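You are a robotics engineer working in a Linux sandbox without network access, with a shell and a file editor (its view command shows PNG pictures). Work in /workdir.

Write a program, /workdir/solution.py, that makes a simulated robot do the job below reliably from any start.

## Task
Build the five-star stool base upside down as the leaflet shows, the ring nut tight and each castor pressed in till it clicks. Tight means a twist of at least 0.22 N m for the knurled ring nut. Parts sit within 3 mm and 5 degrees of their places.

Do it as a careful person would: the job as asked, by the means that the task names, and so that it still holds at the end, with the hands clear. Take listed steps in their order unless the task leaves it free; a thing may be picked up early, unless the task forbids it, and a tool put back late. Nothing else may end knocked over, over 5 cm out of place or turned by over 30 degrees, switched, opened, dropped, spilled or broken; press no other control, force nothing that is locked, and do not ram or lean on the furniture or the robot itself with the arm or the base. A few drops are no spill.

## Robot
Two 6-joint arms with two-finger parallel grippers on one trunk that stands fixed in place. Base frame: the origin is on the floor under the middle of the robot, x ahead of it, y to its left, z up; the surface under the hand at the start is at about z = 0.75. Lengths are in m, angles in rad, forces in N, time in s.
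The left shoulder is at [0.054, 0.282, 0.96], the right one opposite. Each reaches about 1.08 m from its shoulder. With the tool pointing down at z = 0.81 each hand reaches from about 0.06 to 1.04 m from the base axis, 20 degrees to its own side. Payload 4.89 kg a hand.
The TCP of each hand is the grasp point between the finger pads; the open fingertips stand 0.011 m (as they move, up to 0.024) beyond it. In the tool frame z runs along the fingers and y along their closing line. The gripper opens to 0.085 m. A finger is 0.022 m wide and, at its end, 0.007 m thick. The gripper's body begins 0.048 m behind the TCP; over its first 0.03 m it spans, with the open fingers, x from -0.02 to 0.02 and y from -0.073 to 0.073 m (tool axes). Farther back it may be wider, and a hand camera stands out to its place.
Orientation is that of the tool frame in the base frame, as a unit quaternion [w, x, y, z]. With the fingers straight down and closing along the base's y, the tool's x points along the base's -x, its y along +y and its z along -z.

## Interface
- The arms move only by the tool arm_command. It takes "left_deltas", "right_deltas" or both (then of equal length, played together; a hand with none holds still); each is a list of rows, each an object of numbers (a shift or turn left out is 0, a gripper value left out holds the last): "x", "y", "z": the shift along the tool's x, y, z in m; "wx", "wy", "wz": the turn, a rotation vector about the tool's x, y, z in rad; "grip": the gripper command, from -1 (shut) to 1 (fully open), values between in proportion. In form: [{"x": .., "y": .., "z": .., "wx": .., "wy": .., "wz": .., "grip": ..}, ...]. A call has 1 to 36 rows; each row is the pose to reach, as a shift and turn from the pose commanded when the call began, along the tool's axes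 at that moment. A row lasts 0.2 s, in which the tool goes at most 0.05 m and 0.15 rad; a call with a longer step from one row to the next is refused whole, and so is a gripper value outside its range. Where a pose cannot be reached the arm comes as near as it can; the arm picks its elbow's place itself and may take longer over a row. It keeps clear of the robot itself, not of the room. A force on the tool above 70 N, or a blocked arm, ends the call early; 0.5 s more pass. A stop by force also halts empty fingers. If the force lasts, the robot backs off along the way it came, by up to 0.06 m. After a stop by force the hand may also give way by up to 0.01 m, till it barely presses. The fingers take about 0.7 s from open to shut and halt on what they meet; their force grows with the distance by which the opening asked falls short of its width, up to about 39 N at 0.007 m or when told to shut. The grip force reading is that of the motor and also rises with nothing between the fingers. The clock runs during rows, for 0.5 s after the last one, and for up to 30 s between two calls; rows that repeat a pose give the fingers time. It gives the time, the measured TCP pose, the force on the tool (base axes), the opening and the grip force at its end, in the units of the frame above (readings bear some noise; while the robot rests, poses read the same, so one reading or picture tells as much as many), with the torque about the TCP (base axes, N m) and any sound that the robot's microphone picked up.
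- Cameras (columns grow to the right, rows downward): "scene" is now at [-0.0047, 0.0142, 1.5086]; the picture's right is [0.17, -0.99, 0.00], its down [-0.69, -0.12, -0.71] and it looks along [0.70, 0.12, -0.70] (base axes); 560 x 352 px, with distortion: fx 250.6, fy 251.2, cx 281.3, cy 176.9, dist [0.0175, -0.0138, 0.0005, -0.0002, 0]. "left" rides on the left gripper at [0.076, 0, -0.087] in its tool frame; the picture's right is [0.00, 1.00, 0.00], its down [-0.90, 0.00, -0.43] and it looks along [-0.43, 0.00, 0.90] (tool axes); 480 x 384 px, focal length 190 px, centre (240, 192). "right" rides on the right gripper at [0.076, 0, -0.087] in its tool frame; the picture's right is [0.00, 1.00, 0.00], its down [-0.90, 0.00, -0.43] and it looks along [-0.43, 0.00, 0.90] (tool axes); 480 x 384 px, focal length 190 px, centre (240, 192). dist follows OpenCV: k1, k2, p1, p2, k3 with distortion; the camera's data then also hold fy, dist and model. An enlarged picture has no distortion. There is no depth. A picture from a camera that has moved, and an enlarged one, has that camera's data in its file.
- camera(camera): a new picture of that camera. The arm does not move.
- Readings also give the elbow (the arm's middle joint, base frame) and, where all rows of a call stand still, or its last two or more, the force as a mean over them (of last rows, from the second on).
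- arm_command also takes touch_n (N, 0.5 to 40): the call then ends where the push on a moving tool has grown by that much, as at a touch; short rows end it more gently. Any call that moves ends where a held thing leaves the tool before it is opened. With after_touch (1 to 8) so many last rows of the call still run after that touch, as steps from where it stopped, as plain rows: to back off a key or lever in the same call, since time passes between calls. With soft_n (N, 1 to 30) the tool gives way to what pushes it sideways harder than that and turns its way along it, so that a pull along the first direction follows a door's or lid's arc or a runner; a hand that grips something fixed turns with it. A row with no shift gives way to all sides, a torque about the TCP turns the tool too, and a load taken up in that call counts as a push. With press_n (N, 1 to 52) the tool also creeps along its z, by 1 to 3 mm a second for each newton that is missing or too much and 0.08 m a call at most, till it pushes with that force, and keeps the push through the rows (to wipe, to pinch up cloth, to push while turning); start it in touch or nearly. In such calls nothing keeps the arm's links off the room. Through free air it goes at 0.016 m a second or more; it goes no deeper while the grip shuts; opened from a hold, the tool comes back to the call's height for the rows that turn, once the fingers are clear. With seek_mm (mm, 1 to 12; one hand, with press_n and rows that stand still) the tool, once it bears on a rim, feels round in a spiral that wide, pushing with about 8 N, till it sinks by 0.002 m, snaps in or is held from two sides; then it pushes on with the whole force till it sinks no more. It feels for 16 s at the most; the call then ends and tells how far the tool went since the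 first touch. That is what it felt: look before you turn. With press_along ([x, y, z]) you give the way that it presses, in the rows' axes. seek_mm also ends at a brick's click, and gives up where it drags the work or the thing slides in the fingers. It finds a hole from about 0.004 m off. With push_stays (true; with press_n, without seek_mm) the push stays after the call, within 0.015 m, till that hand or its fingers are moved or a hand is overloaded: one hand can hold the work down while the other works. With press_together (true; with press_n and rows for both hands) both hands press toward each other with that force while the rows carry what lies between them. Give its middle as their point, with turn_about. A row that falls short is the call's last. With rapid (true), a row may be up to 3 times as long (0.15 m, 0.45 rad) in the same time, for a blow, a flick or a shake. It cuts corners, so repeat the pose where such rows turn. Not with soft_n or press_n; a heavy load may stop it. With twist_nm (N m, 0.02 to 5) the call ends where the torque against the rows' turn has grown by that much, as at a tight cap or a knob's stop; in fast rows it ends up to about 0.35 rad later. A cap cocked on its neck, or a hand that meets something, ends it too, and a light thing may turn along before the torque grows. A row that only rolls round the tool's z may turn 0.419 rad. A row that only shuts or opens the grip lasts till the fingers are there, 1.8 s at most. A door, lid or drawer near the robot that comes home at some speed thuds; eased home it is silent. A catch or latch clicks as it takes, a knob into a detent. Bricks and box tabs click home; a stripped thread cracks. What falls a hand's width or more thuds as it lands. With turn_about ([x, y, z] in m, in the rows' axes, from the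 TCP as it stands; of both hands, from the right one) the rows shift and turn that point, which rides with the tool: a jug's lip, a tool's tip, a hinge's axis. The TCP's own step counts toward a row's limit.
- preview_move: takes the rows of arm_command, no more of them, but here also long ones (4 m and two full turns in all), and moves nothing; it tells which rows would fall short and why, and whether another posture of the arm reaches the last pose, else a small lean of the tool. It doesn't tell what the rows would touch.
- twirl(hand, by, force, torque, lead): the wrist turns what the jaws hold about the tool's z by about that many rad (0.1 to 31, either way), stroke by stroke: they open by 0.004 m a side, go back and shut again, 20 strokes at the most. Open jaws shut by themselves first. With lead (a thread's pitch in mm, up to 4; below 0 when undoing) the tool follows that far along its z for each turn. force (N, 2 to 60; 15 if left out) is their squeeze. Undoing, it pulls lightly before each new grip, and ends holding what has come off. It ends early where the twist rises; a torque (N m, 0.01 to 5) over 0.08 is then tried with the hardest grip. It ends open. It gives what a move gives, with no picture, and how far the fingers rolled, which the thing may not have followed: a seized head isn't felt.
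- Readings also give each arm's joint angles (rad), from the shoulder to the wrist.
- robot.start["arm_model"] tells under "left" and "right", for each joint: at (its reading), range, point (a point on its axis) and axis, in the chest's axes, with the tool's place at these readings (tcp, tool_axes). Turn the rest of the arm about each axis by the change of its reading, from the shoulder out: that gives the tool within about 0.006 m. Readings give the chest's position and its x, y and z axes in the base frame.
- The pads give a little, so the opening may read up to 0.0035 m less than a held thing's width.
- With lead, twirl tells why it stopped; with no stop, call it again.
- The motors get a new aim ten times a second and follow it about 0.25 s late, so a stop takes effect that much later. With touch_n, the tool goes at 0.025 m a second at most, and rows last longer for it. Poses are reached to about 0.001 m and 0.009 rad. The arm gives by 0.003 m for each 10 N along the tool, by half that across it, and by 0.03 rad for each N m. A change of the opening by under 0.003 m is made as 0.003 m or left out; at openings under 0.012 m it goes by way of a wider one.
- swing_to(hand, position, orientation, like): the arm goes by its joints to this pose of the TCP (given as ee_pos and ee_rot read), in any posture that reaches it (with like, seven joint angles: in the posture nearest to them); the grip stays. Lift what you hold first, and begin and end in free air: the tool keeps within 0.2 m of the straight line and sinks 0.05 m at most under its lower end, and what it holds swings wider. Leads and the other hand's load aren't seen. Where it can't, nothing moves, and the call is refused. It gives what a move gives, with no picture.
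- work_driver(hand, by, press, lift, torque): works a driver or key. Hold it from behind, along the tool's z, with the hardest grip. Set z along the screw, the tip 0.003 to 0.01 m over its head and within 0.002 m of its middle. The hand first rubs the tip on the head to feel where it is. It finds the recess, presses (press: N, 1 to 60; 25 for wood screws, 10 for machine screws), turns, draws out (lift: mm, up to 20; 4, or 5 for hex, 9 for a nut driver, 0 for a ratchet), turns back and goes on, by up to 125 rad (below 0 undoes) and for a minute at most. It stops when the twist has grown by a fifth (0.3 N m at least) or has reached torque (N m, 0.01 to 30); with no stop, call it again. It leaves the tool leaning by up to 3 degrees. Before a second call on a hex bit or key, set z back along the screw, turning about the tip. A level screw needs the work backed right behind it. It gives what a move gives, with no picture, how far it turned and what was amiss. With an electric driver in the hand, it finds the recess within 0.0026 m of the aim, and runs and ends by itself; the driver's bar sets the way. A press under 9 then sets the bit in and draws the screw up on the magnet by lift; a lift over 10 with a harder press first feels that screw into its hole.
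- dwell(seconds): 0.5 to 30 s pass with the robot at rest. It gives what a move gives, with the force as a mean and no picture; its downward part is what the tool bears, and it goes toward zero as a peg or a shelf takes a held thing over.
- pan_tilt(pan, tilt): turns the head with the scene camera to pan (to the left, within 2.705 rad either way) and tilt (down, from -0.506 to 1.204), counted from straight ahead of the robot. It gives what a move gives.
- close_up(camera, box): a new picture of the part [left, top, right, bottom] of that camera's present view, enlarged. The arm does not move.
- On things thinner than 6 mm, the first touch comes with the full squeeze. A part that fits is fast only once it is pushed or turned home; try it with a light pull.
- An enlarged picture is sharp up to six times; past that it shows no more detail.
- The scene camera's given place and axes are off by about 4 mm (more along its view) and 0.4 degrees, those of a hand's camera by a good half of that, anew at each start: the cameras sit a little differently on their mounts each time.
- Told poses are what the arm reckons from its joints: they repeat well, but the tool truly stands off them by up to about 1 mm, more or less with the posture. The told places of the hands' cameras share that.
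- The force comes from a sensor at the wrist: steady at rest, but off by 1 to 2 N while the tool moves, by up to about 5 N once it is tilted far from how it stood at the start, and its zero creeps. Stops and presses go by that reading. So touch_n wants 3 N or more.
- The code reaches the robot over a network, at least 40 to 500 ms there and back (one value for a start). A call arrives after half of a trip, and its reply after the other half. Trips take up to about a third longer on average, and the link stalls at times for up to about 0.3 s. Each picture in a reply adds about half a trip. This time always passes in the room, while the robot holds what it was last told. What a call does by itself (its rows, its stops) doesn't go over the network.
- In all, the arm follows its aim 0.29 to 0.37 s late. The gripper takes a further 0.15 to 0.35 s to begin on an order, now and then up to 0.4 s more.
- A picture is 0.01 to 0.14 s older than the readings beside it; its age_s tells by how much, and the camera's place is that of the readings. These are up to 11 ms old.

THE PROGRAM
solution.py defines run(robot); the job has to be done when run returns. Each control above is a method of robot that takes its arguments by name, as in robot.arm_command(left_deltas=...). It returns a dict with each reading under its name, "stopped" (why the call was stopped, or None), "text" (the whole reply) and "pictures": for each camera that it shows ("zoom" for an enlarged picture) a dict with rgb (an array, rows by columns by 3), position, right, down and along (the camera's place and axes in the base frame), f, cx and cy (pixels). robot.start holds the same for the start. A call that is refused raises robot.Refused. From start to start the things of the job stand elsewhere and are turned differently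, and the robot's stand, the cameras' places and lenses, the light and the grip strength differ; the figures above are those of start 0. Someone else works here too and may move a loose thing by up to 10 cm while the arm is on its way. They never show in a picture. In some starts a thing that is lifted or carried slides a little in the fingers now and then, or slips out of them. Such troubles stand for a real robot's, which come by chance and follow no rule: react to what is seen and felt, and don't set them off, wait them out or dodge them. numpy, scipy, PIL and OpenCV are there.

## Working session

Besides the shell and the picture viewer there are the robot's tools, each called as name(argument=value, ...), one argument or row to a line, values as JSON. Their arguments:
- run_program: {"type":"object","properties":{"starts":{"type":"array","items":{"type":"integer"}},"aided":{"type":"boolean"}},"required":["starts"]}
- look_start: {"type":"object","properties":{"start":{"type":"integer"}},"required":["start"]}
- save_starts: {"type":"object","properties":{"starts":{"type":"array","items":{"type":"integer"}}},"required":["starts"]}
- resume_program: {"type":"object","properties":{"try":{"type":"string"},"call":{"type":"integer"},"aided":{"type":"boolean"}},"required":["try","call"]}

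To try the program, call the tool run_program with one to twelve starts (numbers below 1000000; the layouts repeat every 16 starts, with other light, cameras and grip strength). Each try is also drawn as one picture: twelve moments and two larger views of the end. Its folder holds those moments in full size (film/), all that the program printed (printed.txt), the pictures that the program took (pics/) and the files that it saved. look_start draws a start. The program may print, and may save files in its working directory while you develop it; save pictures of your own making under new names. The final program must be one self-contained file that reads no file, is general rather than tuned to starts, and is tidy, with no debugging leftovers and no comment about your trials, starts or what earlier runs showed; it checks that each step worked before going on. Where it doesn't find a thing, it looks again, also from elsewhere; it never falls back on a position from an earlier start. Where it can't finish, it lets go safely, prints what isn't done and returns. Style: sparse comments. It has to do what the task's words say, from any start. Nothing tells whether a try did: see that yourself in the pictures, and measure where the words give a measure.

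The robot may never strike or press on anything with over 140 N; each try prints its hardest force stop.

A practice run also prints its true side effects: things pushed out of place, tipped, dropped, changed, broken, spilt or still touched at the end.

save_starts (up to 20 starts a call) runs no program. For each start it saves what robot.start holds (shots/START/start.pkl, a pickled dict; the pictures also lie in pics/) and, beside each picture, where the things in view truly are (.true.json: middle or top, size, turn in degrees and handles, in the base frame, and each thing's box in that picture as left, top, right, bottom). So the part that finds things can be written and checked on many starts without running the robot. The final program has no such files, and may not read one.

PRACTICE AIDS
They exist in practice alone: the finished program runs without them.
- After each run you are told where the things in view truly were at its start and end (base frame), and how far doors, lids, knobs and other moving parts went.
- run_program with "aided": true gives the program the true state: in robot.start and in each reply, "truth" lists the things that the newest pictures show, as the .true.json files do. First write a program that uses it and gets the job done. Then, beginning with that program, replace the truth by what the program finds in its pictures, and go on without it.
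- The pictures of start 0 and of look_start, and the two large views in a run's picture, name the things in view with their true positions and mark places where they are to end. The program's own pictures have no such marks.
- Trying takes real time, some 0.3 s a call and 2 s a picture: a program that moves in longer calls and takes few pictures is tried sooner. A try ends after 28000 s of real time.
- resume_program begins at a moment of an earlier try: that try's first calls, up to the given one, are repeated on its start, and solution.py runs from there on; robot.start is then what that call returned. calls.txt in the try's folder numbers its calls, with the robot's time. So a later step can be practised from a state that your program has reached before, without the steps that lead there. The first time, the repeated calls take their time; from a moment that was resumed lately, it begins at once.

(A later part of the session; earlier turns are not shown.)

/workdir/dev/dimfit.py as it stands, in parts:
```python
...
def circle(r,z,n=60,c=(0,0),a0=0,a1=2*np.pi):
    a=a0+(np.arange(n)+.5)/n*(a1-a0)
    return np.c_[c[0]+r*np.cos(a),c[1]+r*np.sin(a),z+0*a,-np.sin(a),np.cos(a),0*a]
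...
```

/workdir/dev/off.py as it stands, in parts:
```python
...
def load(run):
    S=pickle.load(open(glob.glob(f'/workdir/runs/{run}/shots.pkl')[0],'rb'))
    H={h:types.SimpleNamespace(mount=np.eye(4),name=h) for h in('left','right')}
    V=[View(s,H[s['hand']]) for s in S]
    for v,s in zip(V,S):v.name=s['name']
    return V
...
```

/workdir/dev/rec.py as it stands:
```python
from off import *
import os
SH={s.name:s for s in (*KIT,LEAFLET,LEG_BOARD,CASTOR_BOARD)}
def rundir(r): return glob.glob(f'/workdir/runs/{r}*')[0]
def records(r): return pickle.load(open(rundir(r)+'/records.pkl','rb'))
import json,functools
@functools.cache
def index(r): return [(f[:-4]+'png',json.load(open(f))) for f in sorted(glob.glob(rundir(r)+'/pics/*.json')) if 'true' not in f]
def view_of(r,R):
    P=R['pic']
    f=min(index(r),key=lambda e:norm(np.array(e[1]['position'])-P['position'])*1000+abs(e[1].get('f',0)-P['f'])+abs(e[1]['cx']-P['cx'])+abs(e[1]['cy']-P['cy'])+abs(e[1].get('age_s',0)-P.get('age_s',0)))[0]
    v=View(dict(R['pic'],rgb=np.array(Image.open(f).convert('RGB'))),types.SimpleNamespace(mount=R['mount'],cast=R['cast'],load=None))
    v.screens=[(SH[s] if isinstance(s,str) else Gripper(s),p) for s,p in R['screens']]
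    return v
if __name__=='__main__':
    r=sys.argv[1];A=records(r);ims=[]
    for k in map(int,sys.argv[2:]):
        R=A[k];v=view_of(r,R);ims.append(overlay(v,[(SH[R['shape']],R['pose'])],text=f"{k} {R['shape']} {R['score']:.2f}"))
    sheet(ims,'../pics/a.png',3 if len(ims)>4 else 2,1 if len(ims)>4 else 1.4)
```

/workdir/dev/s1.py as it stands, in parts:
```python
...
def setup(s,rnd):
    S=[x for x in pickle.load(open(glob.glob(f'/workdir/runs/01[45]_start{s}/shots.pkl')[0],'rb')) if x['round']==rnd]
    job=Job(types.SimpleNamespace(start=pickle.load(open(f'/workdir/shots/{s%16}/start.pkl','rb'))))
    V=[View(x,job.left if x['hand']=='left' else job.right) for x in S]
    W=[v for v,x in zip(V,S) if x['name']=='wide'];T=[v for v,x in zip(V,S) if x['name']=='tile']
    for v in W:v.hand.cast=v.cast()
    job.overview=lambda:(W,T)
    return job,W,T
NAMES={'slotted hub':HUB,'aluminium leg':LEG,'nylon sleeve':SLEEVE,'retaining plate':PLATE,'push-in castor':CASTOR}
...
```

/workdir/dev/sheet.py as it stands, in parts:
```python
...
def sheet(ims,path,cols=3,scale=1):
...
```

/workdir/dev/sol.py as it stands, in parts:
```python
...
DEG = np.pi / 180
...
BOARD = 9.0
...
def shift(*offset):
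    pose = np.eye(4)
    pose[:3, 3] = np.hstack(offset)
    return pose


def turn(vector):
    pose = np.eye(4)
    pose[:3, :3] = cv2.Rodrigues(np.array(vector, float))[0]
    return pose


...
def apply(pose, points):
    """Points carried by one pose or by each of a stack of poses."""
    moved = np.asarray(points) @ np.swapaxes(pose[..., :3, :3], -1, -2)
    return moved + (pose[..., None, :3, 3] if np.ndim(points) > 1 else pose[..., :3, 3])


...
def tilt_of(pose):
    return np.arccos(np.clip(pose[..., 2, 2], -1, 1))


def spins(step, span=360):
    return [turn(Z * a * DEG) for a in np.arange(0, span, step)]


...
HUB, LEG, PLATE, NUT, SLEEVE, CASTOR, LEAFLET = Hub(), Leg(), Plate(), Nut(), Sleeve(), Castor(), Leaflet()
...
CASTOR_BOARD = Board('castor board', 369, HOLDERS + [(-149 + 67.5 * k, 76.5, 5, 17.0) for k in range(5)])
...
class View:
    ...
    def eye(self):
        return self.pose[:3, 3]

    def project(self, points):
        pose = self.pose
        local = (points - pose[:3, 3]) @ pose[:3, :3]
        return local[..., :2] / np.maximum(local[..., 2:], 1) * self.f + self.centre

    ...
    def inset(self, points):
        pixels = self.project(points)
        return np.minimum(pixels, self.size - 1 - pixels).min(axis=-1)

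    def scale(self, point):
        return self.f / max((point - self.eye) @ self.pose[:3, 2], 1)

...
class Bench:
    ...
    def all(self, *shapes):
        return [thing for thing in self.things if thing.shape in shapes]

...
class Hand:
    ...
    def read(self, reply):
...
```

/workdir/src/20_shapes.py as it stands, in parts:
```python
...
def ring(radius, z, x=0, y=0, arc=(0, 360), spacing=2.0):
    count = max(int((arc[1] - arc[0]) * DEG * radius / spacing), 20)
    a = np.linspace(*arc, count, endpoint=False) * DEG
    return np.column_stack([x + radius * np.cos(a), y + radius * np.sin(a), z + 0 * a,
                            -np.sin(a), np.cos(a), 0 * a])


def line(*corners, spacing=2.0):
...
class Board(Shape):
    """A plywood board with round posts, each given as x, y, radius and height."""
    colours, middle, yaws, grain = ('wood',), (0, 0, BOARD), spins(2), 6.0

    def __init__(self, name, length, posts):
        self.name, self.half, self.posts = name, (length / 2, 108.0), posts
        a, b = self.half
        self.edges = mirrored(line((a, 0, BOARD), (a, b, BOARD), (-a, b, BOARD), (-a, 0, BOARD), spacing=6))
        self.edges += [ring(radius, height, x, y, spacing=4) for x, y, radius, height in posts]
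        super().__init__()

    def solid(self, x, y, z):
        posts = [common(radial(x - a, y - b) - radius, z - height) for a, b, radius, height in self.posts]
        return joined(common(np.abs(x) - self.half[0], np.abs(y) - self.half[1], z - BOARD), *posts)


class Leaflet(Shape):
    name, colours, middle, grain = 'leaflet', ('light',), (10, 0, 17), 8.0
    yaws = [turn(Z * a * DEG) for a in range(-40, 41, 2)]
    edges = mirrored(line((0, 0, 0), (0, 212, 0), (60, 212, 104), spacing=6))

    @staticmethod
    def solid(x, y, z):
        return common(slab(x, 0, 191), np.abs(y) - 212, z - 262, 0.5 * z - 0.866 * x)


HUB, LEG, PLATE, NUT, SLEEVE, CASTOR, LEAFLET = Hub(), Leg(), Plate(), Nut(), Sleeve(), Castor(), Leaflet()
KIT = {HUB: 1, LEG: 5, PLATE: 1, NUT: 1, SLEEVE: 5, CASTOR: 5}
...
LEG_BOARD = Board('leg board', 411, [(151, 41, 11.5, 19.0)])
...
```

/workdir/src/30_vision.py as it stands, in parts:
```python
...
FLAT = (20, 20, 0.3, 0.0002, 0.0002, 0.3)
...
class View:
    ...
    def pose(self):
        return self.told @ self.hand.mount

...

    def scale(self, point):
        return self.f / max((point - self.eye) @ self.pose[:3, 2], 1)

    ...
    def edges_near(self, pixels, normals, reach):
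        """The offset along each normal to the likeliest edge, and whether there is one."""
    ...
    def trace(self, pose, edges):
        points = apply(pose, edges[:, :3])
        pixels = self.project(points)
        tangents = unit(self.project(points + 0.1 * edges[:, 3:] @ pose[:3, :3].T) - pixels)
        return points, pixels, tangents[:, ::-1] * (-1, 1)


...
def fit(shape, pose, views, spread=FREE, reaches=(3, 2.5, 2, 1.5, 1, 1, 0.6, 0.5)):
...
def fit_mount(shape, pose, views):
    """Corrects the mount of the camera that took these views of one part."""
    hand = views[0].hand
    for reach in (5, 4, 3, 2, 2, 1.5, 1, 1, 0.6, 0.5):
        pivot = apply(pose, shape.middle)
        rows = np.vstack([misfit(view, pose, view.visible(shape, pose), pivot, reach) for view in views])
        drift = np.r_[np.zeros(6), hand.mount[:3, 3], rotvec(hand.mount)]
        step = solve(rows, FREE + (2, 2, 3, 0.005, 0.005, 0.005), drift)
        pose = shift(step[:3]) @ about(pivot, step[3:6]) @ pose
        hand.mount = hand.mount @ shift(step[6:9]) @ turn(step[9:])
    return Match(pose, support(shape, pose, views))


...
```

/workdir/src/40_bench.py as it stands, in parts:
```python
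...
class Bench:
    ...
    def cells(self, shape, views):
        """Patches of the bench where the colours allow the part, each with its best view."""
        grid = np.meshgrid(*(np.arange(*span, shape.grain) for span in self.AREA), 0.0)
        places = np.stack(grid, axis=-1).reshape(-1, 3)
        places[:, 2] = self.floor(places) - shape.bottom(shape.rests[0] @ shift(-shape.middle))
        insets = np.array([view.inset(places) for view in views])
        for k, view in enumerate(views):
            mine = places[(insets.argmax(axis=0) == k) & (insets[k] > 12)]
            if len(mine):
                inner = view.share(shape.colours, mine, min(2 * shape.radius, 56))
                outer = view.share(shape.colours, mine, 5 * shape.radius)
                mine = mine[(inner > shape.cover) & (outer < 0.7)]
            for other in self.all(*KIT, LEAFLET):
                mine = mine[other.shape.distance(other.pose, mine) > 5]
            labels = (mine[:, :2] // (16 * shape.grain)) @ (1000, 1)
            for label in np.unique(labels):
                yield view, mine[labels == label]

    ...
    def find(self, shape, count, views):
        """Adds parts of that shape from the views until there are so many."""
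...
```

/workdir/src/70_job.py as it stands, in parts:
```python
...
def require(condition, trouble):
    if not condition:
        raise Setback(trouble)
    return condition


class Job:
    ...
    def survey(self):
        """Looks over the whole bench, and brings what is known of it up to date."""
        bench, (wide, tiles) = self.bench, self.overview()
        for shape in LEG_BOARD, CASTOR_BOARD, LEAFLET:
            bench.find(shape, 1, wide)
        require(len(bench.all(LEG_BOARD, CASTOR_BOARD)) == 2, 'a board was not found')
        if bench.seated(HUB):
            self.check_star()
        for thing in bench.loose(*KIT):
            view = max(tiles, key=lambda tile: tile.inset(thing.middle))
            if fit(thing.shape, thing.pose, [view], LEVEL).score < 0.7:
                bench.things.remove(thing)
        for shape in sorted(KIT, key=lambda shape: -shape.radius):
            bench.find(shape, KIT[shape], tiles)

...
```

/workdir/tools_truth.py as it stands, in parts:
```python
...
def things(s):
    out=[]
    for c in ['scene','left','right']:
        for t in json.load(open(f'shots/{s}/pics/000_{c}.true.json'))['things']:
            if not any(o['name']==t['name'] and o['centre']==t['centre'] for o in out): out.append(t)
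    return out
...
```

View /workdir/pics/a.png

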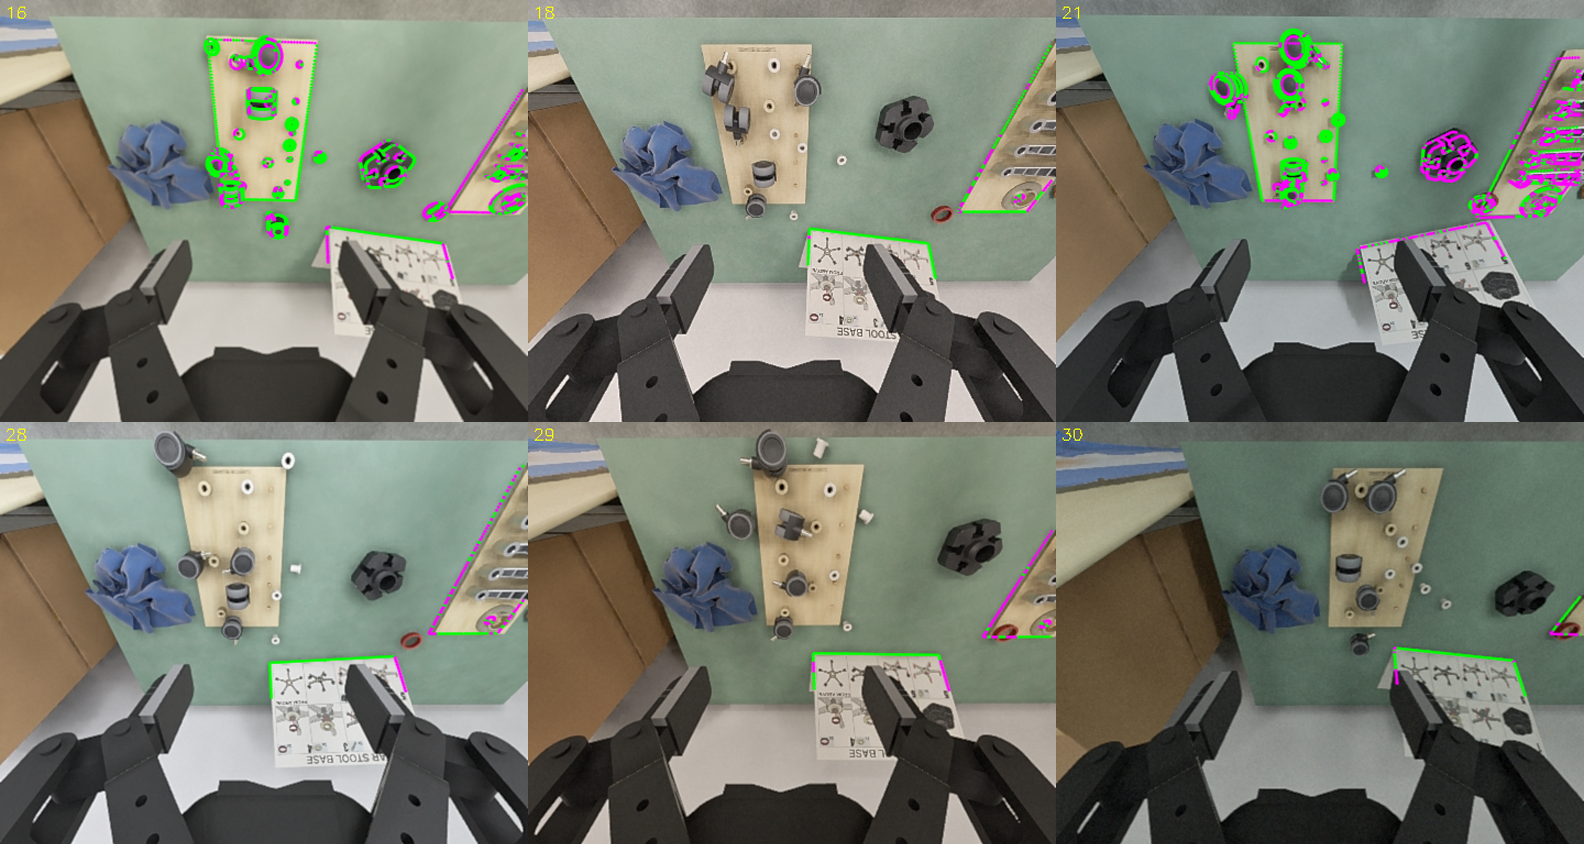

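```bash
cd /workdir/dev; cat > s3.py <<'E'
from s1 import *
from rec import SH
ims=[]
for s in 16,19,23,27,31,25:
    job,W,T=setup(s,0);F=dict(pickle.load(open(f'/workdir/dev/found/{s}_0.pkl','rb')));P=F['castor board']
    for z in (9,27):
        x,y=np.meshgrid(np.arange(-200,200,.5),np.arange(-120,120,.5));pts=apply(P,np.column_stack([x.ravel(),y.ravel(),0*x.ravel()+z]))
        vs=T[4:];k=np.array([v.inset(pts) for v in vs]).argmax(0).reshape(x.shape)
        im=np.zeros(x.shape+(3,),np.uint8)
        for j,v in enumerate(vs): im[k==j]=cv2.remap(v.rgb,v.project(pts).reshape(x.shape+(2,)).astype(np.float32),None,cv2.INTER_CUBIC).clip(0,255)[k==j]
        for e in CASTOR_BOARD.edges:
            if abs(e[2]-z)<9: cv2.circle(im,(int((e[0]+200)*2),int((e[1]+120)*2)),1,(255,0,0),-1)
        if (z==9)==(s in(16,19,23)):ims.append(im)
sheet(ims,'/workdir/pics/a.png',2,1)
E
python3 s3.py
```

```text
(no output)
```

View /workdir/pics/a.png

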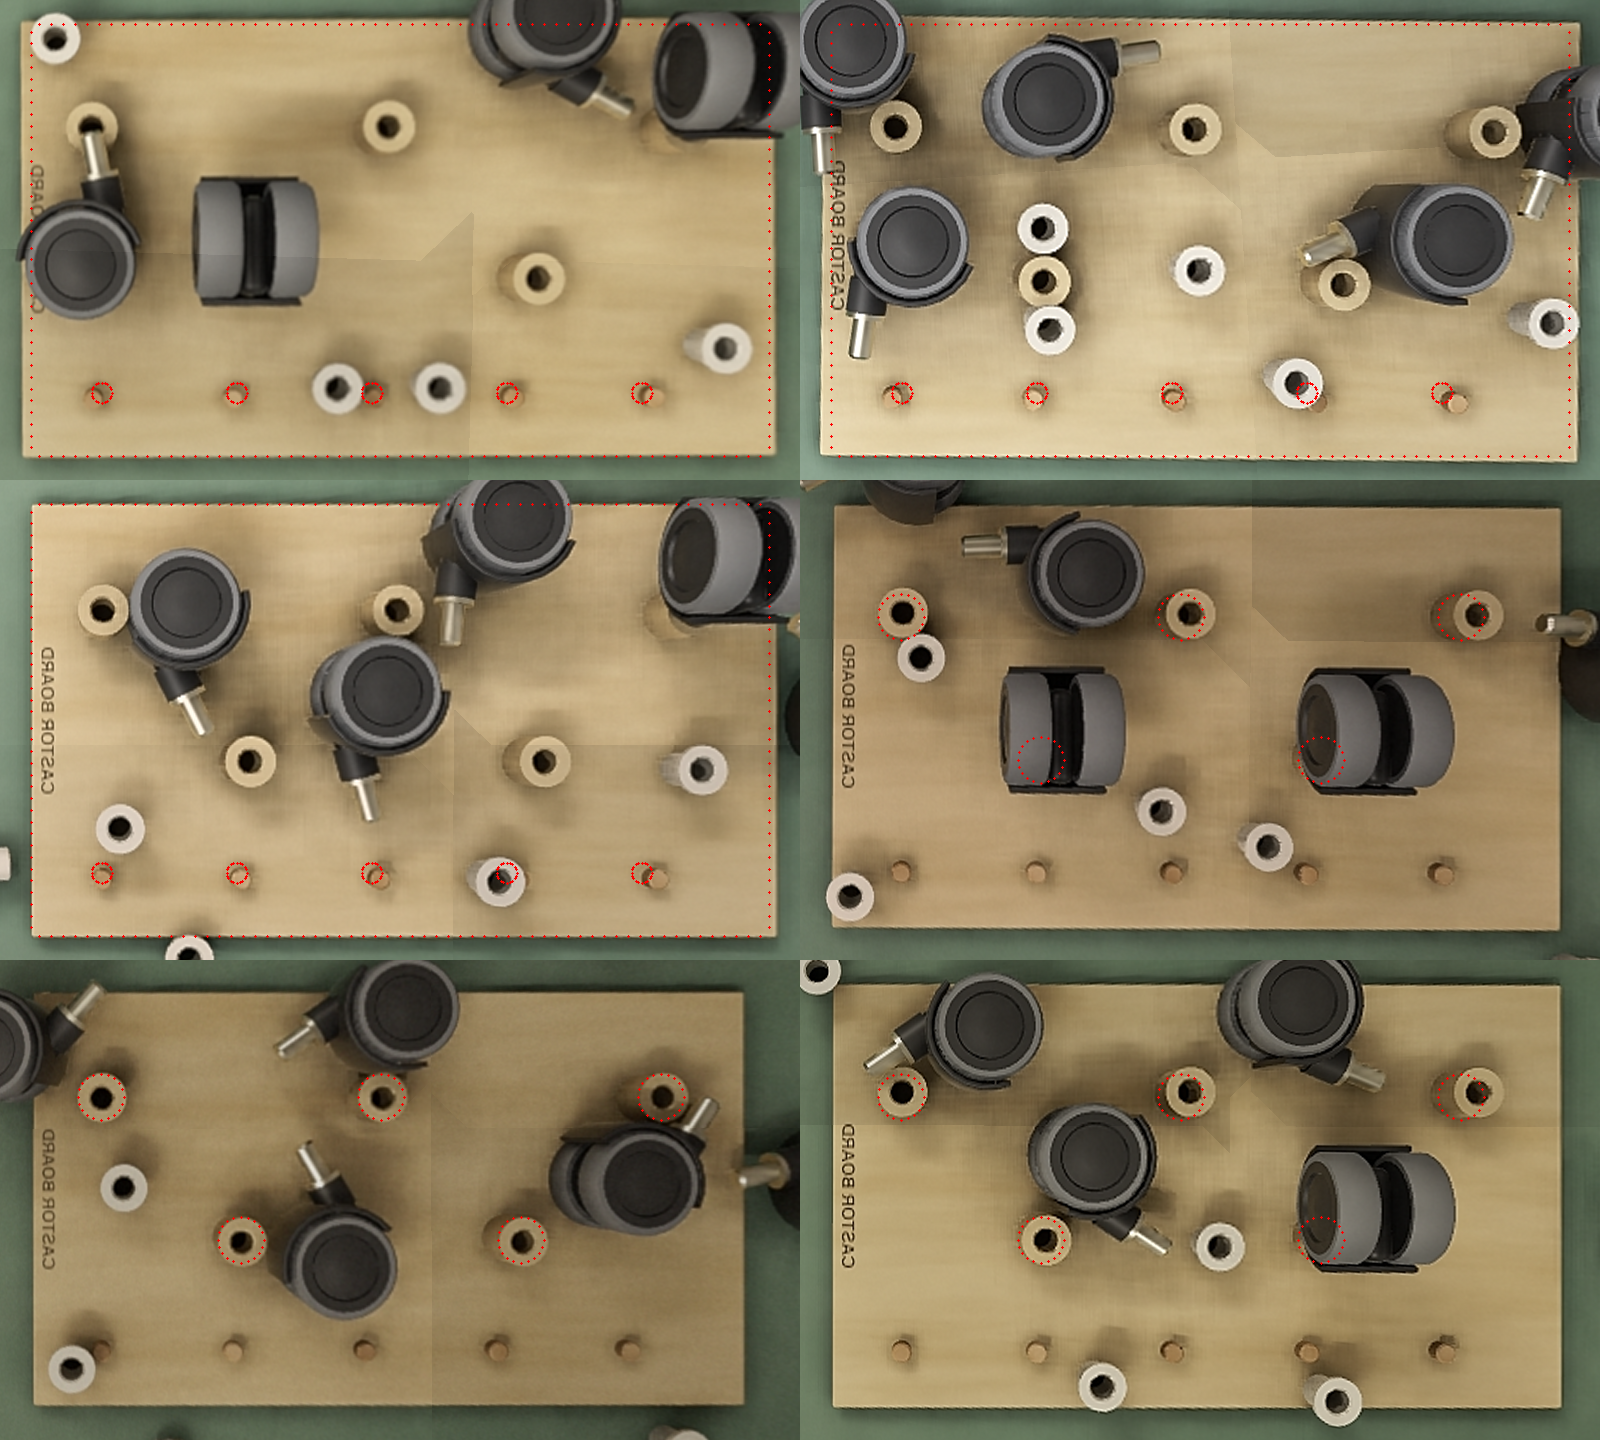

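```bash
cd /workdir/dev; python3 - <<'E'
import re
s=open('../src/20_shapes.py').read()
s=s.replace("        self.edges += [ring(radius, height, x, y, spacing=4) for x, y, radius, height in posts]\n","        self.edges += [ring(radius, height, x, y)[::2] for x, y, radius, height in posts if radius > 10]\n")
s=s.replace("spacing=6))\n        self.edges += [ring(radius, h","spacing=5))\n        self.edges += [ring(radius, h")
open('../src/20_shapes.py','w').write(s)
s=open('../src/70_job.py').read()
s=s.replace("        require(len(bench.all(LEG_BOARD, CASTOR_BOARD)) == 2, 'a board was not found')\n","#TMP\n")
open('../src/70_job.py','w').write(s)
E
export OMP_NUM_THREADS=1 OPENBLAS_NUM_THREADS=1; time python3 s1.py 18 28 29 30 $(for s in $(seq 16 31); do echo $s/1; done) | cut -c1-220
```

```text
18/0 25s  | 0.83 0.69 0.96 | hub .96 | leg .85 .82 .76 .84 .84 | ret .91 | rin .91 | sle .96 .90 .91/7 .91 .84 | cas .80 .76/77 .75/79 .71/74 .61/35
     BAD hub true [727. 112. 783.] tilt 0 got [716. 104. 789.] 0
     BAD castor true [ 820. -213.  803.] tilt 3 got [ 830. -209.  773.] 35
28/0 40s  | 0.8 0.69 0.8 | hub .88 | leg .85 .82 .81/7 .81 .73 | ret .92 | rin .91 | sle .98 .88 .86 .94/17 .79/79 | cas .80 .79 .82 .64/30 .65/98
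     BAD sleeve true [ 836. -118.  771.] tilt 0 got [ 842. -112.  762.] 17
     BAD castor true [ 565. -301.  782.] tilt 95 got [ 533. -328.  776.] 98
     BAD castor true [ 820. -213.  803.] tilt 3 got [ 828. -221.  777.] 30
29/0 25s  | 0.91 0.67 0.77 | hub .92 | leg .88 .86 .85 .81 .84 | ret .94 | rin .90 | sle .97 .90 .90/79 .82/59 .74/79 | cas .78 .83/89 .69/83 .63/98 .58
     BAD sleeve true [944.  13. 762.] tilt 0 got [957.  20. 759.] 59
     BAD castor true [ 562. -197.  780.] tilt 87 got [ 533. -186.  776.] 98
     BAD castor true [ 681. -140.  789.] tilt 108 got [ 677. -140.  785.] 83
     BAD castor true [ 664. -264.  774.] tilt 90 got [ 683. -271.  775.] 90
30/0 30s  | 0.82 0.56 0.96 | hub .96 | leg .89 .89 .88 .88 .88/3 | ret .95 | rin .94 | sle .91 .90 .95/17 .83 .82 | cas .82 .80 .74 .75/99 .51/106 .52/120 .60/34
     BAD sleeve true [763.  82. 771.] tilt 0 got [768.  90. 762.] 17
     BAD castor true [750. -85. 803.] tilt 3 got [761. -71. 773.] 34
16/1 18s  | 0.92 0.7 0.97 | hub .92 | leg .86 .87 .83 .91 .87 | ret .91 | rin .93 | sle .98 .96 .98 .89 .55/75 | cas .78 .70 .67/22 .57/59 .49/56 .49/51 .50/55 .54/102 .64/9
     BAD sleeve true [ 579. -253.  771.] tilt 0 got [715. -88. 762.] 0
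     BAD castor true [ 591. -164.  785.] tilt 92 got [ 609. -178.  777.] 59
     BAD castor true [ 668. -158.  803.] tilt 3 got [ 667. -166.  770.] 22
17/1 19s  | 0.92 0.74 0.93 | hub .93 | leg .91 .90 .86 .85 .84 | ret .93 | rin .93 | sle .98 .96 .89 .85 .67/73 | cas .85/2 .78/100 .76 .66 .54/100 .68/99
     BAD sleeve true [565. -12. 762.] tilt 0 got [ 657. -110.  771.] 0
     BAD castor true [ 591. -107.  783.] tilt 90 got [ 620. -189.  783.] 90
18/1 27s  | 0.93 0.69 0.92 | hub .96 | leg .87 .79 .79 .81/4 .51 .40 .41 .43 .51 .64/48 | ret .88 | rin .91 | sle .98 .98 .98 .87 .66/88 | cas .86/94 .75/74 .75/93 .68/77 .69/41
     BAD hub true [727. 112. 783.] tilt 0 got [716. 105. 788.] 0
     BAD leg true [607. 474. 777.] tilt 0 got [666. 476. 781.] 4
     BAD sleeve true [ 608. -181.  771.] tilt 0 got [ 735. -191.  762.] 0
     BAD castor true [ 820. -213.  803.] tilt 3 got [ 826. -233.  774.] 41
19/1 20s  | 0.91 0.71 0.88 | hub .94 | leg .90 .87 .87 .85 .92 | ret .94 | rin .93 | sle .98 .98 .97 .96 .96 | cas .84/91 .82 .72 .65 .61/124 .48/67 .55/97 .57/117
     BAD castor true [ 599. -202.  783.] tilt 90 got [ 618. -140.  775.] 90
     BAD castor true [ 618. -112.  783.] tilt 90 got [ 618. -140.  775.] 90
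20/1 18s  | 0.88 0.86 0.96 | hub .86 | leg .89 .61/14 .61/16 .62/17 .62/14 | ret .91 | rin .83/3 | sle .98 .97 .93 .89/82 .88 | cas .85 .82 .74/89 .82/69 .58/91 .60/98
     BAD leg true [631. 547. 777.] tilt 0 got [630. 538. 770.] 14
     BAD leg true [687. 550. 777.] tilt 0 got [686. 542. 769.] 14
     BAD leg true [743. 553. 777.] tilt 0 got [744. 544. 769.] 16
     BAD leg true [799. 557. 777.] tilt 0 got [802. 548. 768.] 17
     BAD castor true [ 595. -209.  783.] tilt 90 got [ 711. -127.  782.] 89
21/1 19s  | 0.93 0.83 0.97 | hub .96 | leg .86/7 .86/6 .84/6 .85/6 .82/10 | ret .94 | rin .88/13 | sle .98 .96 .89 .89 .87 | cas .82 .83/3 .71 .63/99 .79/81
     BAD castor true [ 595. -185.  783.] tilt 90 got [ 652. -219.  782.] 90
22/1 23s  | 0.91 0.75 0.96 | hub .93 | leg .94 .94 .89 .91 .86 | ret .95 | rin .91 | sle .98 .98 .89 .77/80 .65/83 | cas .96/1 .86/1 .79/92 .78 .62/89
     BAD sleeve true [ 594. -137.  771.] tilt 0 got [ 676. -142.  769.] 83
     BAD castor true [ 607. -198.  803.] tilt 3 got [ 667. -120.  798.] 1
23/1 20s  | 0.93 0.72 0.97 | hub .94 | leg .91 .88 .86 .84 .89 | ret .90 | rin .95 | sle .98 .98 .98 .94 .56/77 | cas .82 .80 .76 .78 .66/18
     BAD sleeve true [552. -94. 759.] tilt 80 got [ 619. -110.  762.] 0
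24/1 20s  | 0.91 0.73 0.96 | hub .94 | leg .92 .91 .85 .86 .79 | ret .92/8 | rin .88/16 | sle .98 .95 .91 .84 .73/71 | cas .89/2 .80 .86/96 .76/87 .63/94 .50/59 .58/96
     BAD sleeve true [554.  23. 760.] tilt 80 got [649.  56. 762.] 0
     BAD castor true [549. -72. 778.] tilt 88 got [626. -43. 784.] 96
     BAD castor true [639. -43. 783.] tilt 90 got [626. -43. 784.] 96
25/1 19s leg:4 | 0.87 0.69 0.91 | hub .92 | leg .88 .83 .79 .46/10 .42/12 .41/6 .82 .40/12 .38 .43/22 .34 .38/14 .42/6 .46/10 .38/26 .44/19 .39/31 .42/25 .34/30 .45/29 .42 | ret .89/8 | rin .91 | sle .98 .98/10 .96 .94 .
     BAD leg true [599. 576. 777.] tilt 0 got [657. 573. 781.] 0
     BAD sleeve true [ 568. -227.  762.] tilt 0 got [762. -91. 763.] 0
     BAD castor true [ 820. -113.  803.] tilt 3 got [ 829. -126.  774.] 42
26/1 26s leg:3 | 0.95 0.73 0.88 | hub .97 | leg .91 .88 .85 .50 .46/31 .46 .41 .50/3 .41 .37 .43/8 .36 .33 .40 .41/22 .40/10 .46/22 .41 .44/14 .32 .34/21 | ret .90 | rin .91/10 | sle .98 .93 .93 .88 .76/79 | cas .78 .76 
     BAD leg true [610. 553. 777.] tilt 0 got [663. 555. 783.] 0
     BAD sleeve true [587. -39. 771.] tilt 0 got [688.  -8. 772.] 0
     BAD leg true [778. 557. 777.] tilt 0 got [829. 559. 783.] 0
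     BAD castor true [ 574. -241.  777.] tilt 68 got [ 618. -123.  783.] 90
27/1 19s  | 0.92 0.85 0.88 | hub .94 | leg .65 .62 .61/10 .60/9 .89 | ret .88 | rin .86/13 | sle .98 .97 .97 .91 .65/89 | cas .94/3 .87/3 .81/96 .78 .59/73
     BAD sleeve true [585. -29. 771.] tilt 0 got [ 615. -142.  771.] 0
     BAD castor true [ 603. -237.  781.] tilt 96 got [ 617. -256.  769.] 73
28/1 23s leg:4 | 0.85 0.73 0.8 | hub .92 | leg .83 .81 .76 .43 .43 .45/13 .42 .42 .45/14 .85 .37/16 .30 .31/4 .27 | ret .88 | rin .91 | sle .93 .87 .73/82 .70/86 .73/82 .55/78 | cas .80 .77 .73/106 .68/45 .56/125
     BAD leg true [608. 475. 777.] tilt 0 got [661. 474. 782.] 0
     BAD sleeve true [ 607. -183.  771.] tilt 0 got [770. -69. 760.] 86
     BAD sleeve true [ 567. -106.  762.] tilt 0 got [770. -69. 760.] 86
     BAD castor true [ 565. -301.  782.] tilt 95 got [ 750. -305.  781.] 90
     BAD castor true [ 751. -213.  783.] tilt 90 got [ 754. -217.  779.] 106
     BAD castor true [ 820. -213.  803.] tilt 3 got [ 828. -231.  775.] 45
29/1 21s  | 0.92 0.67 0.8 | hub .94 | leg .92 .88 .88 .88/2 .87/2 | ret .93 | rin .92 | sle .98 .92 .79/81 .69/76 .67/88 .60/89 | cas .85 .78 .71 .68/107 .56/102
     BAD sleeve true [552. -95. 760.] tilt 80 got [658.  11. 760.] 81
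     BAD sleeve true [615. -73. 771.] tilt 0 got [658.  11. 760.] 81
     BAD castor true [ 562. -197.  780.] tilt 87 got [ 676. -142.  783.] 107
30/1 17s  | 0.9 0.67 0.96 | hub .94 | leg .89 .89 .87 .83 .88/4 | ret .94 | rin .90 | sle .98 .98/8 .97 .83 .81 | cas .81 .76 .74 .69/81 .74/29
     BAD castor true [750. -85. 803.] tilt 3 got [751. -78. 773.] 29
31/1 17s  | 0.9 0.88 0.97 | hub .92 | leg .64 .60/10 .59/10 .62 .42/14 .74/7 | ret .87 | rin .86/11 | sle .98 .93/81 .93 .89 .62/73 | cas .82 .79 .78 .74 .37/74 .40/74 .53/67 .55/98
     BAD sleeve true [595. -32. 771.] tilt 0 got [648.  24. 760.] 81
     BAD castor true [ 570. -202.  783.] tilt 100 got [ 742. -197.  782.] 90
real	3m48.096s
user	7m24.927s
sys	0m3.603s
```

```bash
cd /workdir/dev; cat > s4.py <<'E'
from s1 import *
from rec import SH
from scipy.optimize import least_squares
M={}
for s in range(16,32):
    obs={'left':[],'right':[]}
    for rnd in 0,1:
        job,W,T=setup(s,rnd);F=[(SH[n],p) for n,p in pickle.load(open(f'/workdir/dev/found/{s}_{rnd}.pkl','rb'))]
        job.left.mount=job.right.mount=np.eye(4)
        for tr in truth(s%16):
            sh=NAMES[tr['name']];c=np.array(tr['centre'])*1000
            ref={SLEEVE:(0,0,11.75),PLATE:(0,0,8),LEG:(118,0,18),CASTOR:(13.8,0,41.5)}.get(sh)
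            if ref is None:continue
            p=min((p for h,p in F if h is sh),key=lambda p:norm(apply(p,ref)-c))
            if norm(apply(p,ref)-c)<14 and abs(tilt_of(p)/DEG-tr['tilt'])<4:
                v=max(T,key=lambda v:v.inset(c));obs[v.hand.name].append((v,v.project(apply(p,ref)),c))
    for h,O in obs.items():
        def res(x):
            r=[]
            for v,u,c in O: v.hand.mount=shift(x[:3])@turn(x[3:]); r+=list((v.project(c)-u)/v.scale(c))
            return np.r_[r,x/np.array([2.5,2.5,6,.004,.004,.004])*.7]
        r=least_squares(res,np.zeros(6),loss='soft_l1',x_scale=[1,1,1,.002,.002,.002]);M[s,h]=shift(r.x[:3])@turn(r.x[3:])
        print(s,h,len(O),r.x[:3],r.x[3:]/DEG,np.abs(r.fun).mean().round(2))
pickle.dump(M,open('/workdir/dev/mounts.pkl','wb'))
E
python3 s4.py
```

```text
16 left 12 [ 0.72  0.38 -2.9 ] [ 0.07  0.28 -0.35] 0.26
16 right 14 [-1.48  2.05  0.36] [ 0.11  0.06 -0.46] 0.54
17 left 12 [ 1.27  0.73 -4.23] [ 0.06  0.24 -0.07] 0.29
17 right 15 [-1.43  1.1  -3.4 ] [ 0.16 -0.18 -0.06] 0.71
18 left 10 [-0.62 -1.33 -1.74] [ 0.2  -0.03 -0.05] 0.22
18 right 9 [1.52 0.89 5.32] [-0.04 -0.05  0.18] 0.35
19 left 11 [-0.06  0.06 -0.51] [ 0.02 -0.   -0.  ] 0.19
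19 right 14 [-3.67 -1.62  5.44] [-0.05 -0.09 -0.12] 0.66
20 left 8 [ 1.42  0.87 -1.11] [-0.08  0.26 -0.08] 0.21
20 right 15 [-1.14  2.15 -0.75] [-0.06 -0.07 -0.16] 0.68
21 left 7 [ 1.62 -1.9  -5.32] [0.16 0.09 0.1 ] 0.24
21 right 15 [-1.77  3.61 -2.31] [-0.13 -0.13  0.  ] 0.68
22 left 12 [-0.26  1.05 -4.64] [ 0.05  0.06 -0.19] 0.26
22 right 16 [-3.11  3.09  1.89] [-0.22  0.22 -0.19] 0.58
23 left 12 [ 0.09 -0.8  -1.5 ] [ 0.12  0.01 -0.02] 0.19
23 right 17 [-2.96  4.6  -3.12] [ 0.3  -0.   -0.12] 0.54
24 left 12 [ 0.24  0.59 -2.86] [ 0.04 -0.01  0.04] 0.16
24 right 14 [-3.49  1.08  0.18] [ 0.06 -0.17  0.09] 0.49
25 left 10 [ 0.7   0.77 -4.23] [-0.04  0.02  0.05] 0.16
25 right 14 [-0.8   0.97  3.73] [-0.07  0.03 -0.12] 0.59
26 left 10 [-0.3   1.45  1.7 ] [-0.07 -0.02 -0.03] 0.2
26 right 14 [-1.46 -2.09 -0.21] [ 0.18 -0.03 -0.09] 0.77
27 left 8 [ 3.38 -0.85  2.94] [0.07 0.12 0.1 ] 0.37
27 right 15 [-3.47  1.63  3.69] [-0.06  0.07 -0.04] 0.58
28 left 10 [1.43 1.85 2.18] [-0.03 -0.01  0.1 ] 0.29
28 right 9 [-2.65  0.06  7.22] [-0.02 -0.07 -0.18] 0.54
29 left 12 [ 1.64  0.5  -2.04] [0.06 0.05 0.03] 0.23
29 right 11 [ 0.24 -1.53  7.48] [-0.05  0.04  0.36] 0.62
30 left 15 [-1.26  2.25 -4.12] [-0.01  0.11  0.11] 0.27
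30 right 9 [0.17 0.46 2.95] [ 0.13 -0.1   0.18] 0.81
31 left 6 [ 1.51 -0.67  3.87] [ 0.02 -0.04  0.29] 0.38
31 right 15 [-1.16 -2.48 -1.39] [-0.06 -0.11  0.16] 0.89
```

```bash
cd /workdir/dev; python3 - <<'E'
s=open('../src/20_shapes.py').read()
s=s.replace('''    colours, middle, yaws, grain = ('wood',), (0, 0, BOARD), spins(2), 6.0
''','''    colours, middle, grain = ('wood',), (0, 0, BOARD), 6.0
    yaws = [turn(Z * a * DEG) for a in range(-40, 41, 2)]
''')
s=s.replace('''    name, colours, middle, grain = 'leaflet', ('light',), (10, 0, 17), 8.0
    yaws = [turn(Z * a * DEG) for a in range(-40, 41, 2)]
''','''    name, colours, middle, grain, yaws = 'leaflet', ('light',), (10, 0, 17), 8.0, Board.yaws
''')
open('../src/20_shapes.py','w').write(s)
s=open('../src/30_vision.py').read()
s=s.replace("(2, 2, 3, 0.005","(2.5, 2.5, 5, 0.005")
open('../src/30_vision.py','w').write(s)
s=open('../src/40_bench.py').read()
s=s.replace('''        insets = np.array([view.inset(places) for view in views])
        for k, view in enumerate(views):
            mine = places[(insets.argmax(axis=0) == k) & (insets[k] > 12)]
''','''        margins = np.array([view.inset(places) / view.scale(places) for view in views])
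        merits = np.minimum(margins, 0.85 * shape.radius) + np.array([view.scale(places) for view in views])
        for k, view in enumerate(views):
            mine = places[(merits.argmax(axis=0) == k) & (margins[k] > 10)]
''')
open('../src/40_bench.py','w').write(s)
s=open('../src/30_vision.py').read()
s=s.replace('''    def scale(self, point):
        return self.f / max((point - self.eye) @ self.pose[:3, 2], 1)''','''    def scale(self, points):
        return self.f / np.maximum((points - self.eye) @ self.pose[:3, 2], 1)''')
open('../src/30_vision.py','w').write(s)
s=open('../src/70_job.py').read()
s=s.replace("bench.find(shape, KIT[shape], tiles)","bench.find(shape, KIT[shape], tiles + wide)")
open('../src/70_job.py','w').write(s)
s=open('s1.py').read()
s=s.replace("    job.overview=lambda","    M=pickle.load(open('/workdir/dev/mounts.pkl','rb'))\n    for h in job.hands:h.mount=M[s,h.name]\n    job.overview=lambda")
open('s1.py','w').write(s)
E
cat > s5.py <<'E'
from s1 import *
from rec import SH
R=[]
for s in range(16,32):
    job,W,T=setup(s,0);b=job.bench;sol.log=lambda *a:0
    for sh in LEG_BOARD,CASTOR_BOARD:
        b.find(sh,1,W);P=b.things[-1].pose;P[2,3]=750;vs=T[:4] if sh is LEG_BOARD else T[4:]
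        P=fit(sh,P,vs,FLAT,(6,5,4,3,3,2)).pose;a,c=sh.half;row=[]
        for p,q,n in ((a,-c,9),(a,c,9),X),((-a,-c,9),(-a,c,9),-X),((a,c,9),(-a,c,9),Y),((a,-c,9),(-a,-c,9),-Y):
            o=[]
            for v in vs:
                e=line(p,q);e=e[v.inset(apply(P,e[:,:3]))>10]
                if len(e):
                    pts,u,nn=v.trace(P,e);d,f=v.edges_near(u,nn,7);k=((v.project(pts+P[:3,:3]@n)-u)*nn).sum(1);o+=list((d/k)[f])
            row.append(np.median(o))
        R.append(row)
R=np.array(R);print(np.median(R[::2],0),np.median(R[1::2],0),R[1::2])
E
export OMP_NUM_THREADS=1 OPENBLAS_NUM_THREADS=1; python3 s5.py
```

```text
[nan nan nan nan] [nan nan nan nan] [[  nan   nan   nan   nan]
 [  nan   nan   nan   nan]
 [  nan   nan   nan   nan]
 [-0.98  0.    0.   -2.26]
 [ 0.    0.    0.   -1.55]
 [  nan   nan   nan   nan]
 [-0.32  0.    0.   -1.69]
 [-0.33  0.    0.   -1.32]
 [-0.65  0.   -1.86  0.  ]
 [ 0.    0.    0.   -1.77]
 [ 0.    0.    0.   -1.93]
 [-0.32  0.    0.   -1.85]
 [  nan   nan   nan   nan]
 [-0.64  0.    0.   -2.05]
 [-0.32  1.72 -0.49  0.  ]
 [-0.98  0.    0.   -2.22]]
numpy/_core/fromnumeric.py:3860: RuntimeWarning: Mean of empty slice.
  return _methods._mean(a, axis=axis, dtype=dtype,
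numpy/_core/_methods.py:144: RuntimeWarning: invalid value encountered in scalar divide
  ret = ret.dtype.type(ret / rcount)
```

```bash
cd /workdir/dev; python3 - <<'E'
s=open('../src/40_bench.py').read()
s=s.replace('''            for other in self.all(*KIT, LEAFLET):
''','''            for other in self.all(*KIT, LEAFLET) if shape in KIT else self.all(LEG_BOARD):
''')
open('../src/40_bench.py','w').write(s)
s=open('../src/20_shapes.py').read()
s=s.replace("108.0","107.0")
open('../src/20_shapes.py','w').write(s)
E
export OMP_NUM_THREADS=1 OPENBLAS_NUM_THREADS=1; python3 s5.py | head -1; python3 s1.py | cut -c1-220
```

```text
16/0 38s  | 0.59 0.66 0.95 | hub .75 | leg .86 .85 .84 .85 .76 | ret .95 | rin .91 | sle .98/9 .98 .93 .89 .84 | cas .87/92 .79 .72 .59/6 .69/17
     BAD castor true [ 668. -158.  803.] tilt 3 got [ 671. -164.  772.] 17
17/0 30s leg board:0 castor board:0 | 0.54 0.54 0.47 0.47 0.45 0.44 0.43 0.42 0.42 0.4 0.4 0.38 0.37 0.36 0.34 0.54 0.54 0.49 0.46 0.46 0.44 0.43 0.43 0.43 0.42 0.42 0.4 0.39 0.39 0.38 0.34 0.87 | hub .92 | leg .78/18 .7
     BAD leg true [738. 574. 777.] tilt 0 got [743. 577. 769.] 13
     BAD leg true [794. 570. 777.] tilt 0 got [801. 573. 769.] 18
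     BAD castor true [ 770. -205.  784.] tilt 92 got [ 758. -206.  773.] 90
     BAD castor true [ 820. -113.  803.] tilt 3 got [ 845. -177.  781.] 73
18/0 32s  | 0.57 0.69 0.96 | hub .96 | leg .82 .79/8 .74 .71/10 .66/14 | ret .92 | rin .92 | sle .98/6 .93 .91 .92/14 .86 | cas .83 .77/78 .76 .70/74 .65/18
     BAD sleeve true [ 770. -122.  771.] tilt 0 got [ 776. -123.  762.] 14
     BAD leg true [831. 474. 777.] tilt 0 got [835. 473. 778.] 14
     BAD castor true [ 820. -213.  803.] tilt 3 got [ 946. -261.  779.] 90
19/0 25s  | 0.68 0.89 0.97 | hub .82 | leg .82/17 .79/11 .73/8 .68 .82/16 .79/10 | ret .95 | rin .93 | sle .98 .98 .89 .86 .85 | cas .85 .84 .82 .84 .74
     BAD leg true [775. 574. 777.] tilt 0 got [781. 578. 770.] 17
20/0 30s leg board:0 castor board:0 | 0.53 0.48 0.47 0.47 0.47 0.46 0.38 0.36 0.36 0.34 0.32 0.32 0.32 0.3 0.3 0.53 0.49 0.41 0.4 0.39 0.37 0.36 0.35 0.34 0.33 0.33 0.33 0.3 0.94 | hub .91 | leg .63 .63 .79 .56 .56/12 .4
21/0 24s  | 0.79 0.65 0.95 | hub .78 | leg .90 .90 .82/10 .81/15 .67 | ret .94 | rin .91/13 | sle .98 .98/10 .98/8 .87 .84 | cas .89/95 .79 .84/82 .62 .62/28
     BAD leg true [788. 453. 777.] tilt 0 got [792. 453. 778.] 15
     BAD castor true [ 820. -213.  803.] tilt 3 got [ 831. -225.  775.] 28
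22/0 23s  | 0.75 0.64 0.95 | hub .78 | leg .86 .89 .85 .86/17 .85/16 | ret .92 | rin .93 | sle .98 .98 .98/6 .87 .80/79 | cas .80 .78/92 .60/82 .67/48 .54/6 .54/6 .74/28
     BAD leg true [739. 552. 777.] tilt 0 got [741. 554. 780.] 17
     BAD leg true [795. 556. 777.] tilt 0 got [799. 557. 779.] 16
     BAD castor true [ 607. -198.  803.] tilt 3 got [ 628. -205.  783.] 82
     BAD castor true [ 672. -121.  803.] tilt 3 got [ 675. -112.  773.] 28
     BAD castor true [ 812. -111.  803.] tilt 3 got [823. -99. 777.] 48
23/0 25s  | 0.58 0.66 0.95 | hub .77 | leg .86 .85 .83 .75/16 .91/4 | ret .93 | rin .91 | sle .98 .96 .89 .83 .73/79 | cas .87 .85 .83/85 .73 .62/29
     BAD leg true [775. 524. 777.] tilt 0 got [779. 525. 779.] 16
24/0 25s  | 0.62 0.78 0.94 | hub .83 | leg .81/10 .78/17 .76/13 .80/8 .87 | ret .89/8 | rin .87/16 | sle .92/81 .95 .89 .86 .78 | cas .88/3 .76 .79/98 .78 .78
     BAD leg true [744. 628. 777.] tilt 0 got [750. 632. 769.] 13
     BAD leg true [800. 629. 777.] tilt 0 got [809. 633. 769.] 17
     BAD castor true [549. -72. 778.] tilt 88 got [536. -45. 786.] 98
25/0 22s  | 0.66 0.83 0.97 | hub .88 | leg .72/13 .74 .63 .71/9 .84 | ret .85/8 | rin .87/3 | sle .98 .94 .94 .87 .83 | cas .92/3 .81 .75 .74 .83/104
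     BAD leg true [711. 573. 777.] tilt 0 got [714. 576. 772.] 13
     BAD castor true [ 809. -202.  783.] tilt 90 got [ 815. -202.  787.] 104
26/0 23s  | 0.61 0.55 0.94 | hub .94 | leg .79/17 .88 .68/7 .85 .64/10 | ret .92 | rin .88/10 | sle .97/7 .93 .96 .82 .81 | cas .76 .85/92 .73 .72 .50/79 .68/63
     BAD leg true [778. 557. 777.] tilt 0 got [785. 560. 769.] 17
     BAD castor true [ 574. -241.  777.] tilt 68 got [ 586. -248.  769.] 63
27/0 29s  | 0.61 0.65 0.96 | hub .94 | leg .86 .83 .85 .78 .78/12 | ret .88 | rin .91/14 | sle .98 .98/7 .95 .87 .87 | cas .85/82 .84/96 .85/104 .80/97 .69/31
     BAD leg true [788. 575. 777.] tilt 0 got [792. 576. 777.] 12
     BAD castor true [ 680. -113.  803.] tilt 3 got [ 684. -186.  774.] 82
     BAD castor true [ 820. -113.  803.] tilt 3 got [ 831. -101.  774.] 31
28/0 25s  | 0.64 0.67 0.97 | hub .76 | leg .81/7 .78 .76/23 .75 .62/14 | ret .92 | rin .91 | sle .97 .96 .92/79 .86 .88 | cas .84 .82 .80 .74/102 .62/6
     BAD leg true [776. 476. 777.] tilt 0 got [783. 476. 778.] 23
     BAD leg true [832. 476. 777.] tilt 0 got [837. 476. 778.] 14
     BAD castor true [ 565. -301.  782.] tilt 95 got [ 541. -332.  778.] 102
     BAD castor true [ 820. -213.  803.] tilt 3 got [ 753. -214.  776.] 90
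29/0 31s  | 0.68 0.67 0.93 | hub .93 | leg .88 .88 .85/12 .82 .80/18 | ret .94 | rin .90 | sle .98 .90 .86 .92/80 .74/79 | cas .81 .76 .77/107 .71 .77/95
     BAD leg true [737. 562. 777.] tilt 0 got [740. 563. 778.] 12
     BAD leg true [793. 562. 777.] tilt 0 got [796. 564. 779.] 18
     BAD castor true [ 562. -197.  780.] tilt 87 got [ 539. -178.  776.] 95
30/0 20s castor board:0 | 0.58 0.54 0.52 0.48 0.47 0.46 0.45 0.45 0.42 0.4 0.4 0.39 0.39 0.35 0.34 0.33 0.31 0.88 | hub .95 | leg .88 .88 .88 .82 .80/12 | ret .95 | rin .94 | sle .91 .85 .92/21 .84 .82 | cas .80 .74 .83 
     BAD sleeve true [763.  82. 771.] tilt 0 got [770.  89. 762.] 21
     BAD leg true [779. 678. 777.] tilt 0 got [783. 679. 777.] 12
     BAD castor true [750. -85. 803.] tilt 3 got [ 775. -100.  772.] 38
31/0 19s  | 0.62 0.86 0.97 | hub .89 | leg .78/9 .70 .70 .73/14 .71/7 | ret .92 | rin .87/11 | sle .98 .90 .88/81 .84 .85 | cas .79 .80 .70 .70 .73
     BAD leg true [775. 574. 777.] tilt 0 got [783. 579. 769.] 14
numpy/_core/fromnumeric.py:3860: RuntimeWarning: Mean of empty slice.
  return _methods._mean(a, axis=axis, dtype=dtype,
numpy/_core/_methods.py:144: RuntimeWarning: invalid value encountered in scalar divide
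  ret = ret.dtype.type(ret / rcount)
Traceback (most recent call last):
  File "/workdir/dev/s5.py", line 7, in <module>
    b.find(sh,1,W);P=b.things[-1].pose;P[2,3]=750;vs=T[:4] if sh is LEG_BOARD else T[4:]
                     ~~~~~~~~^^^^
IndexError: list index out of range
```

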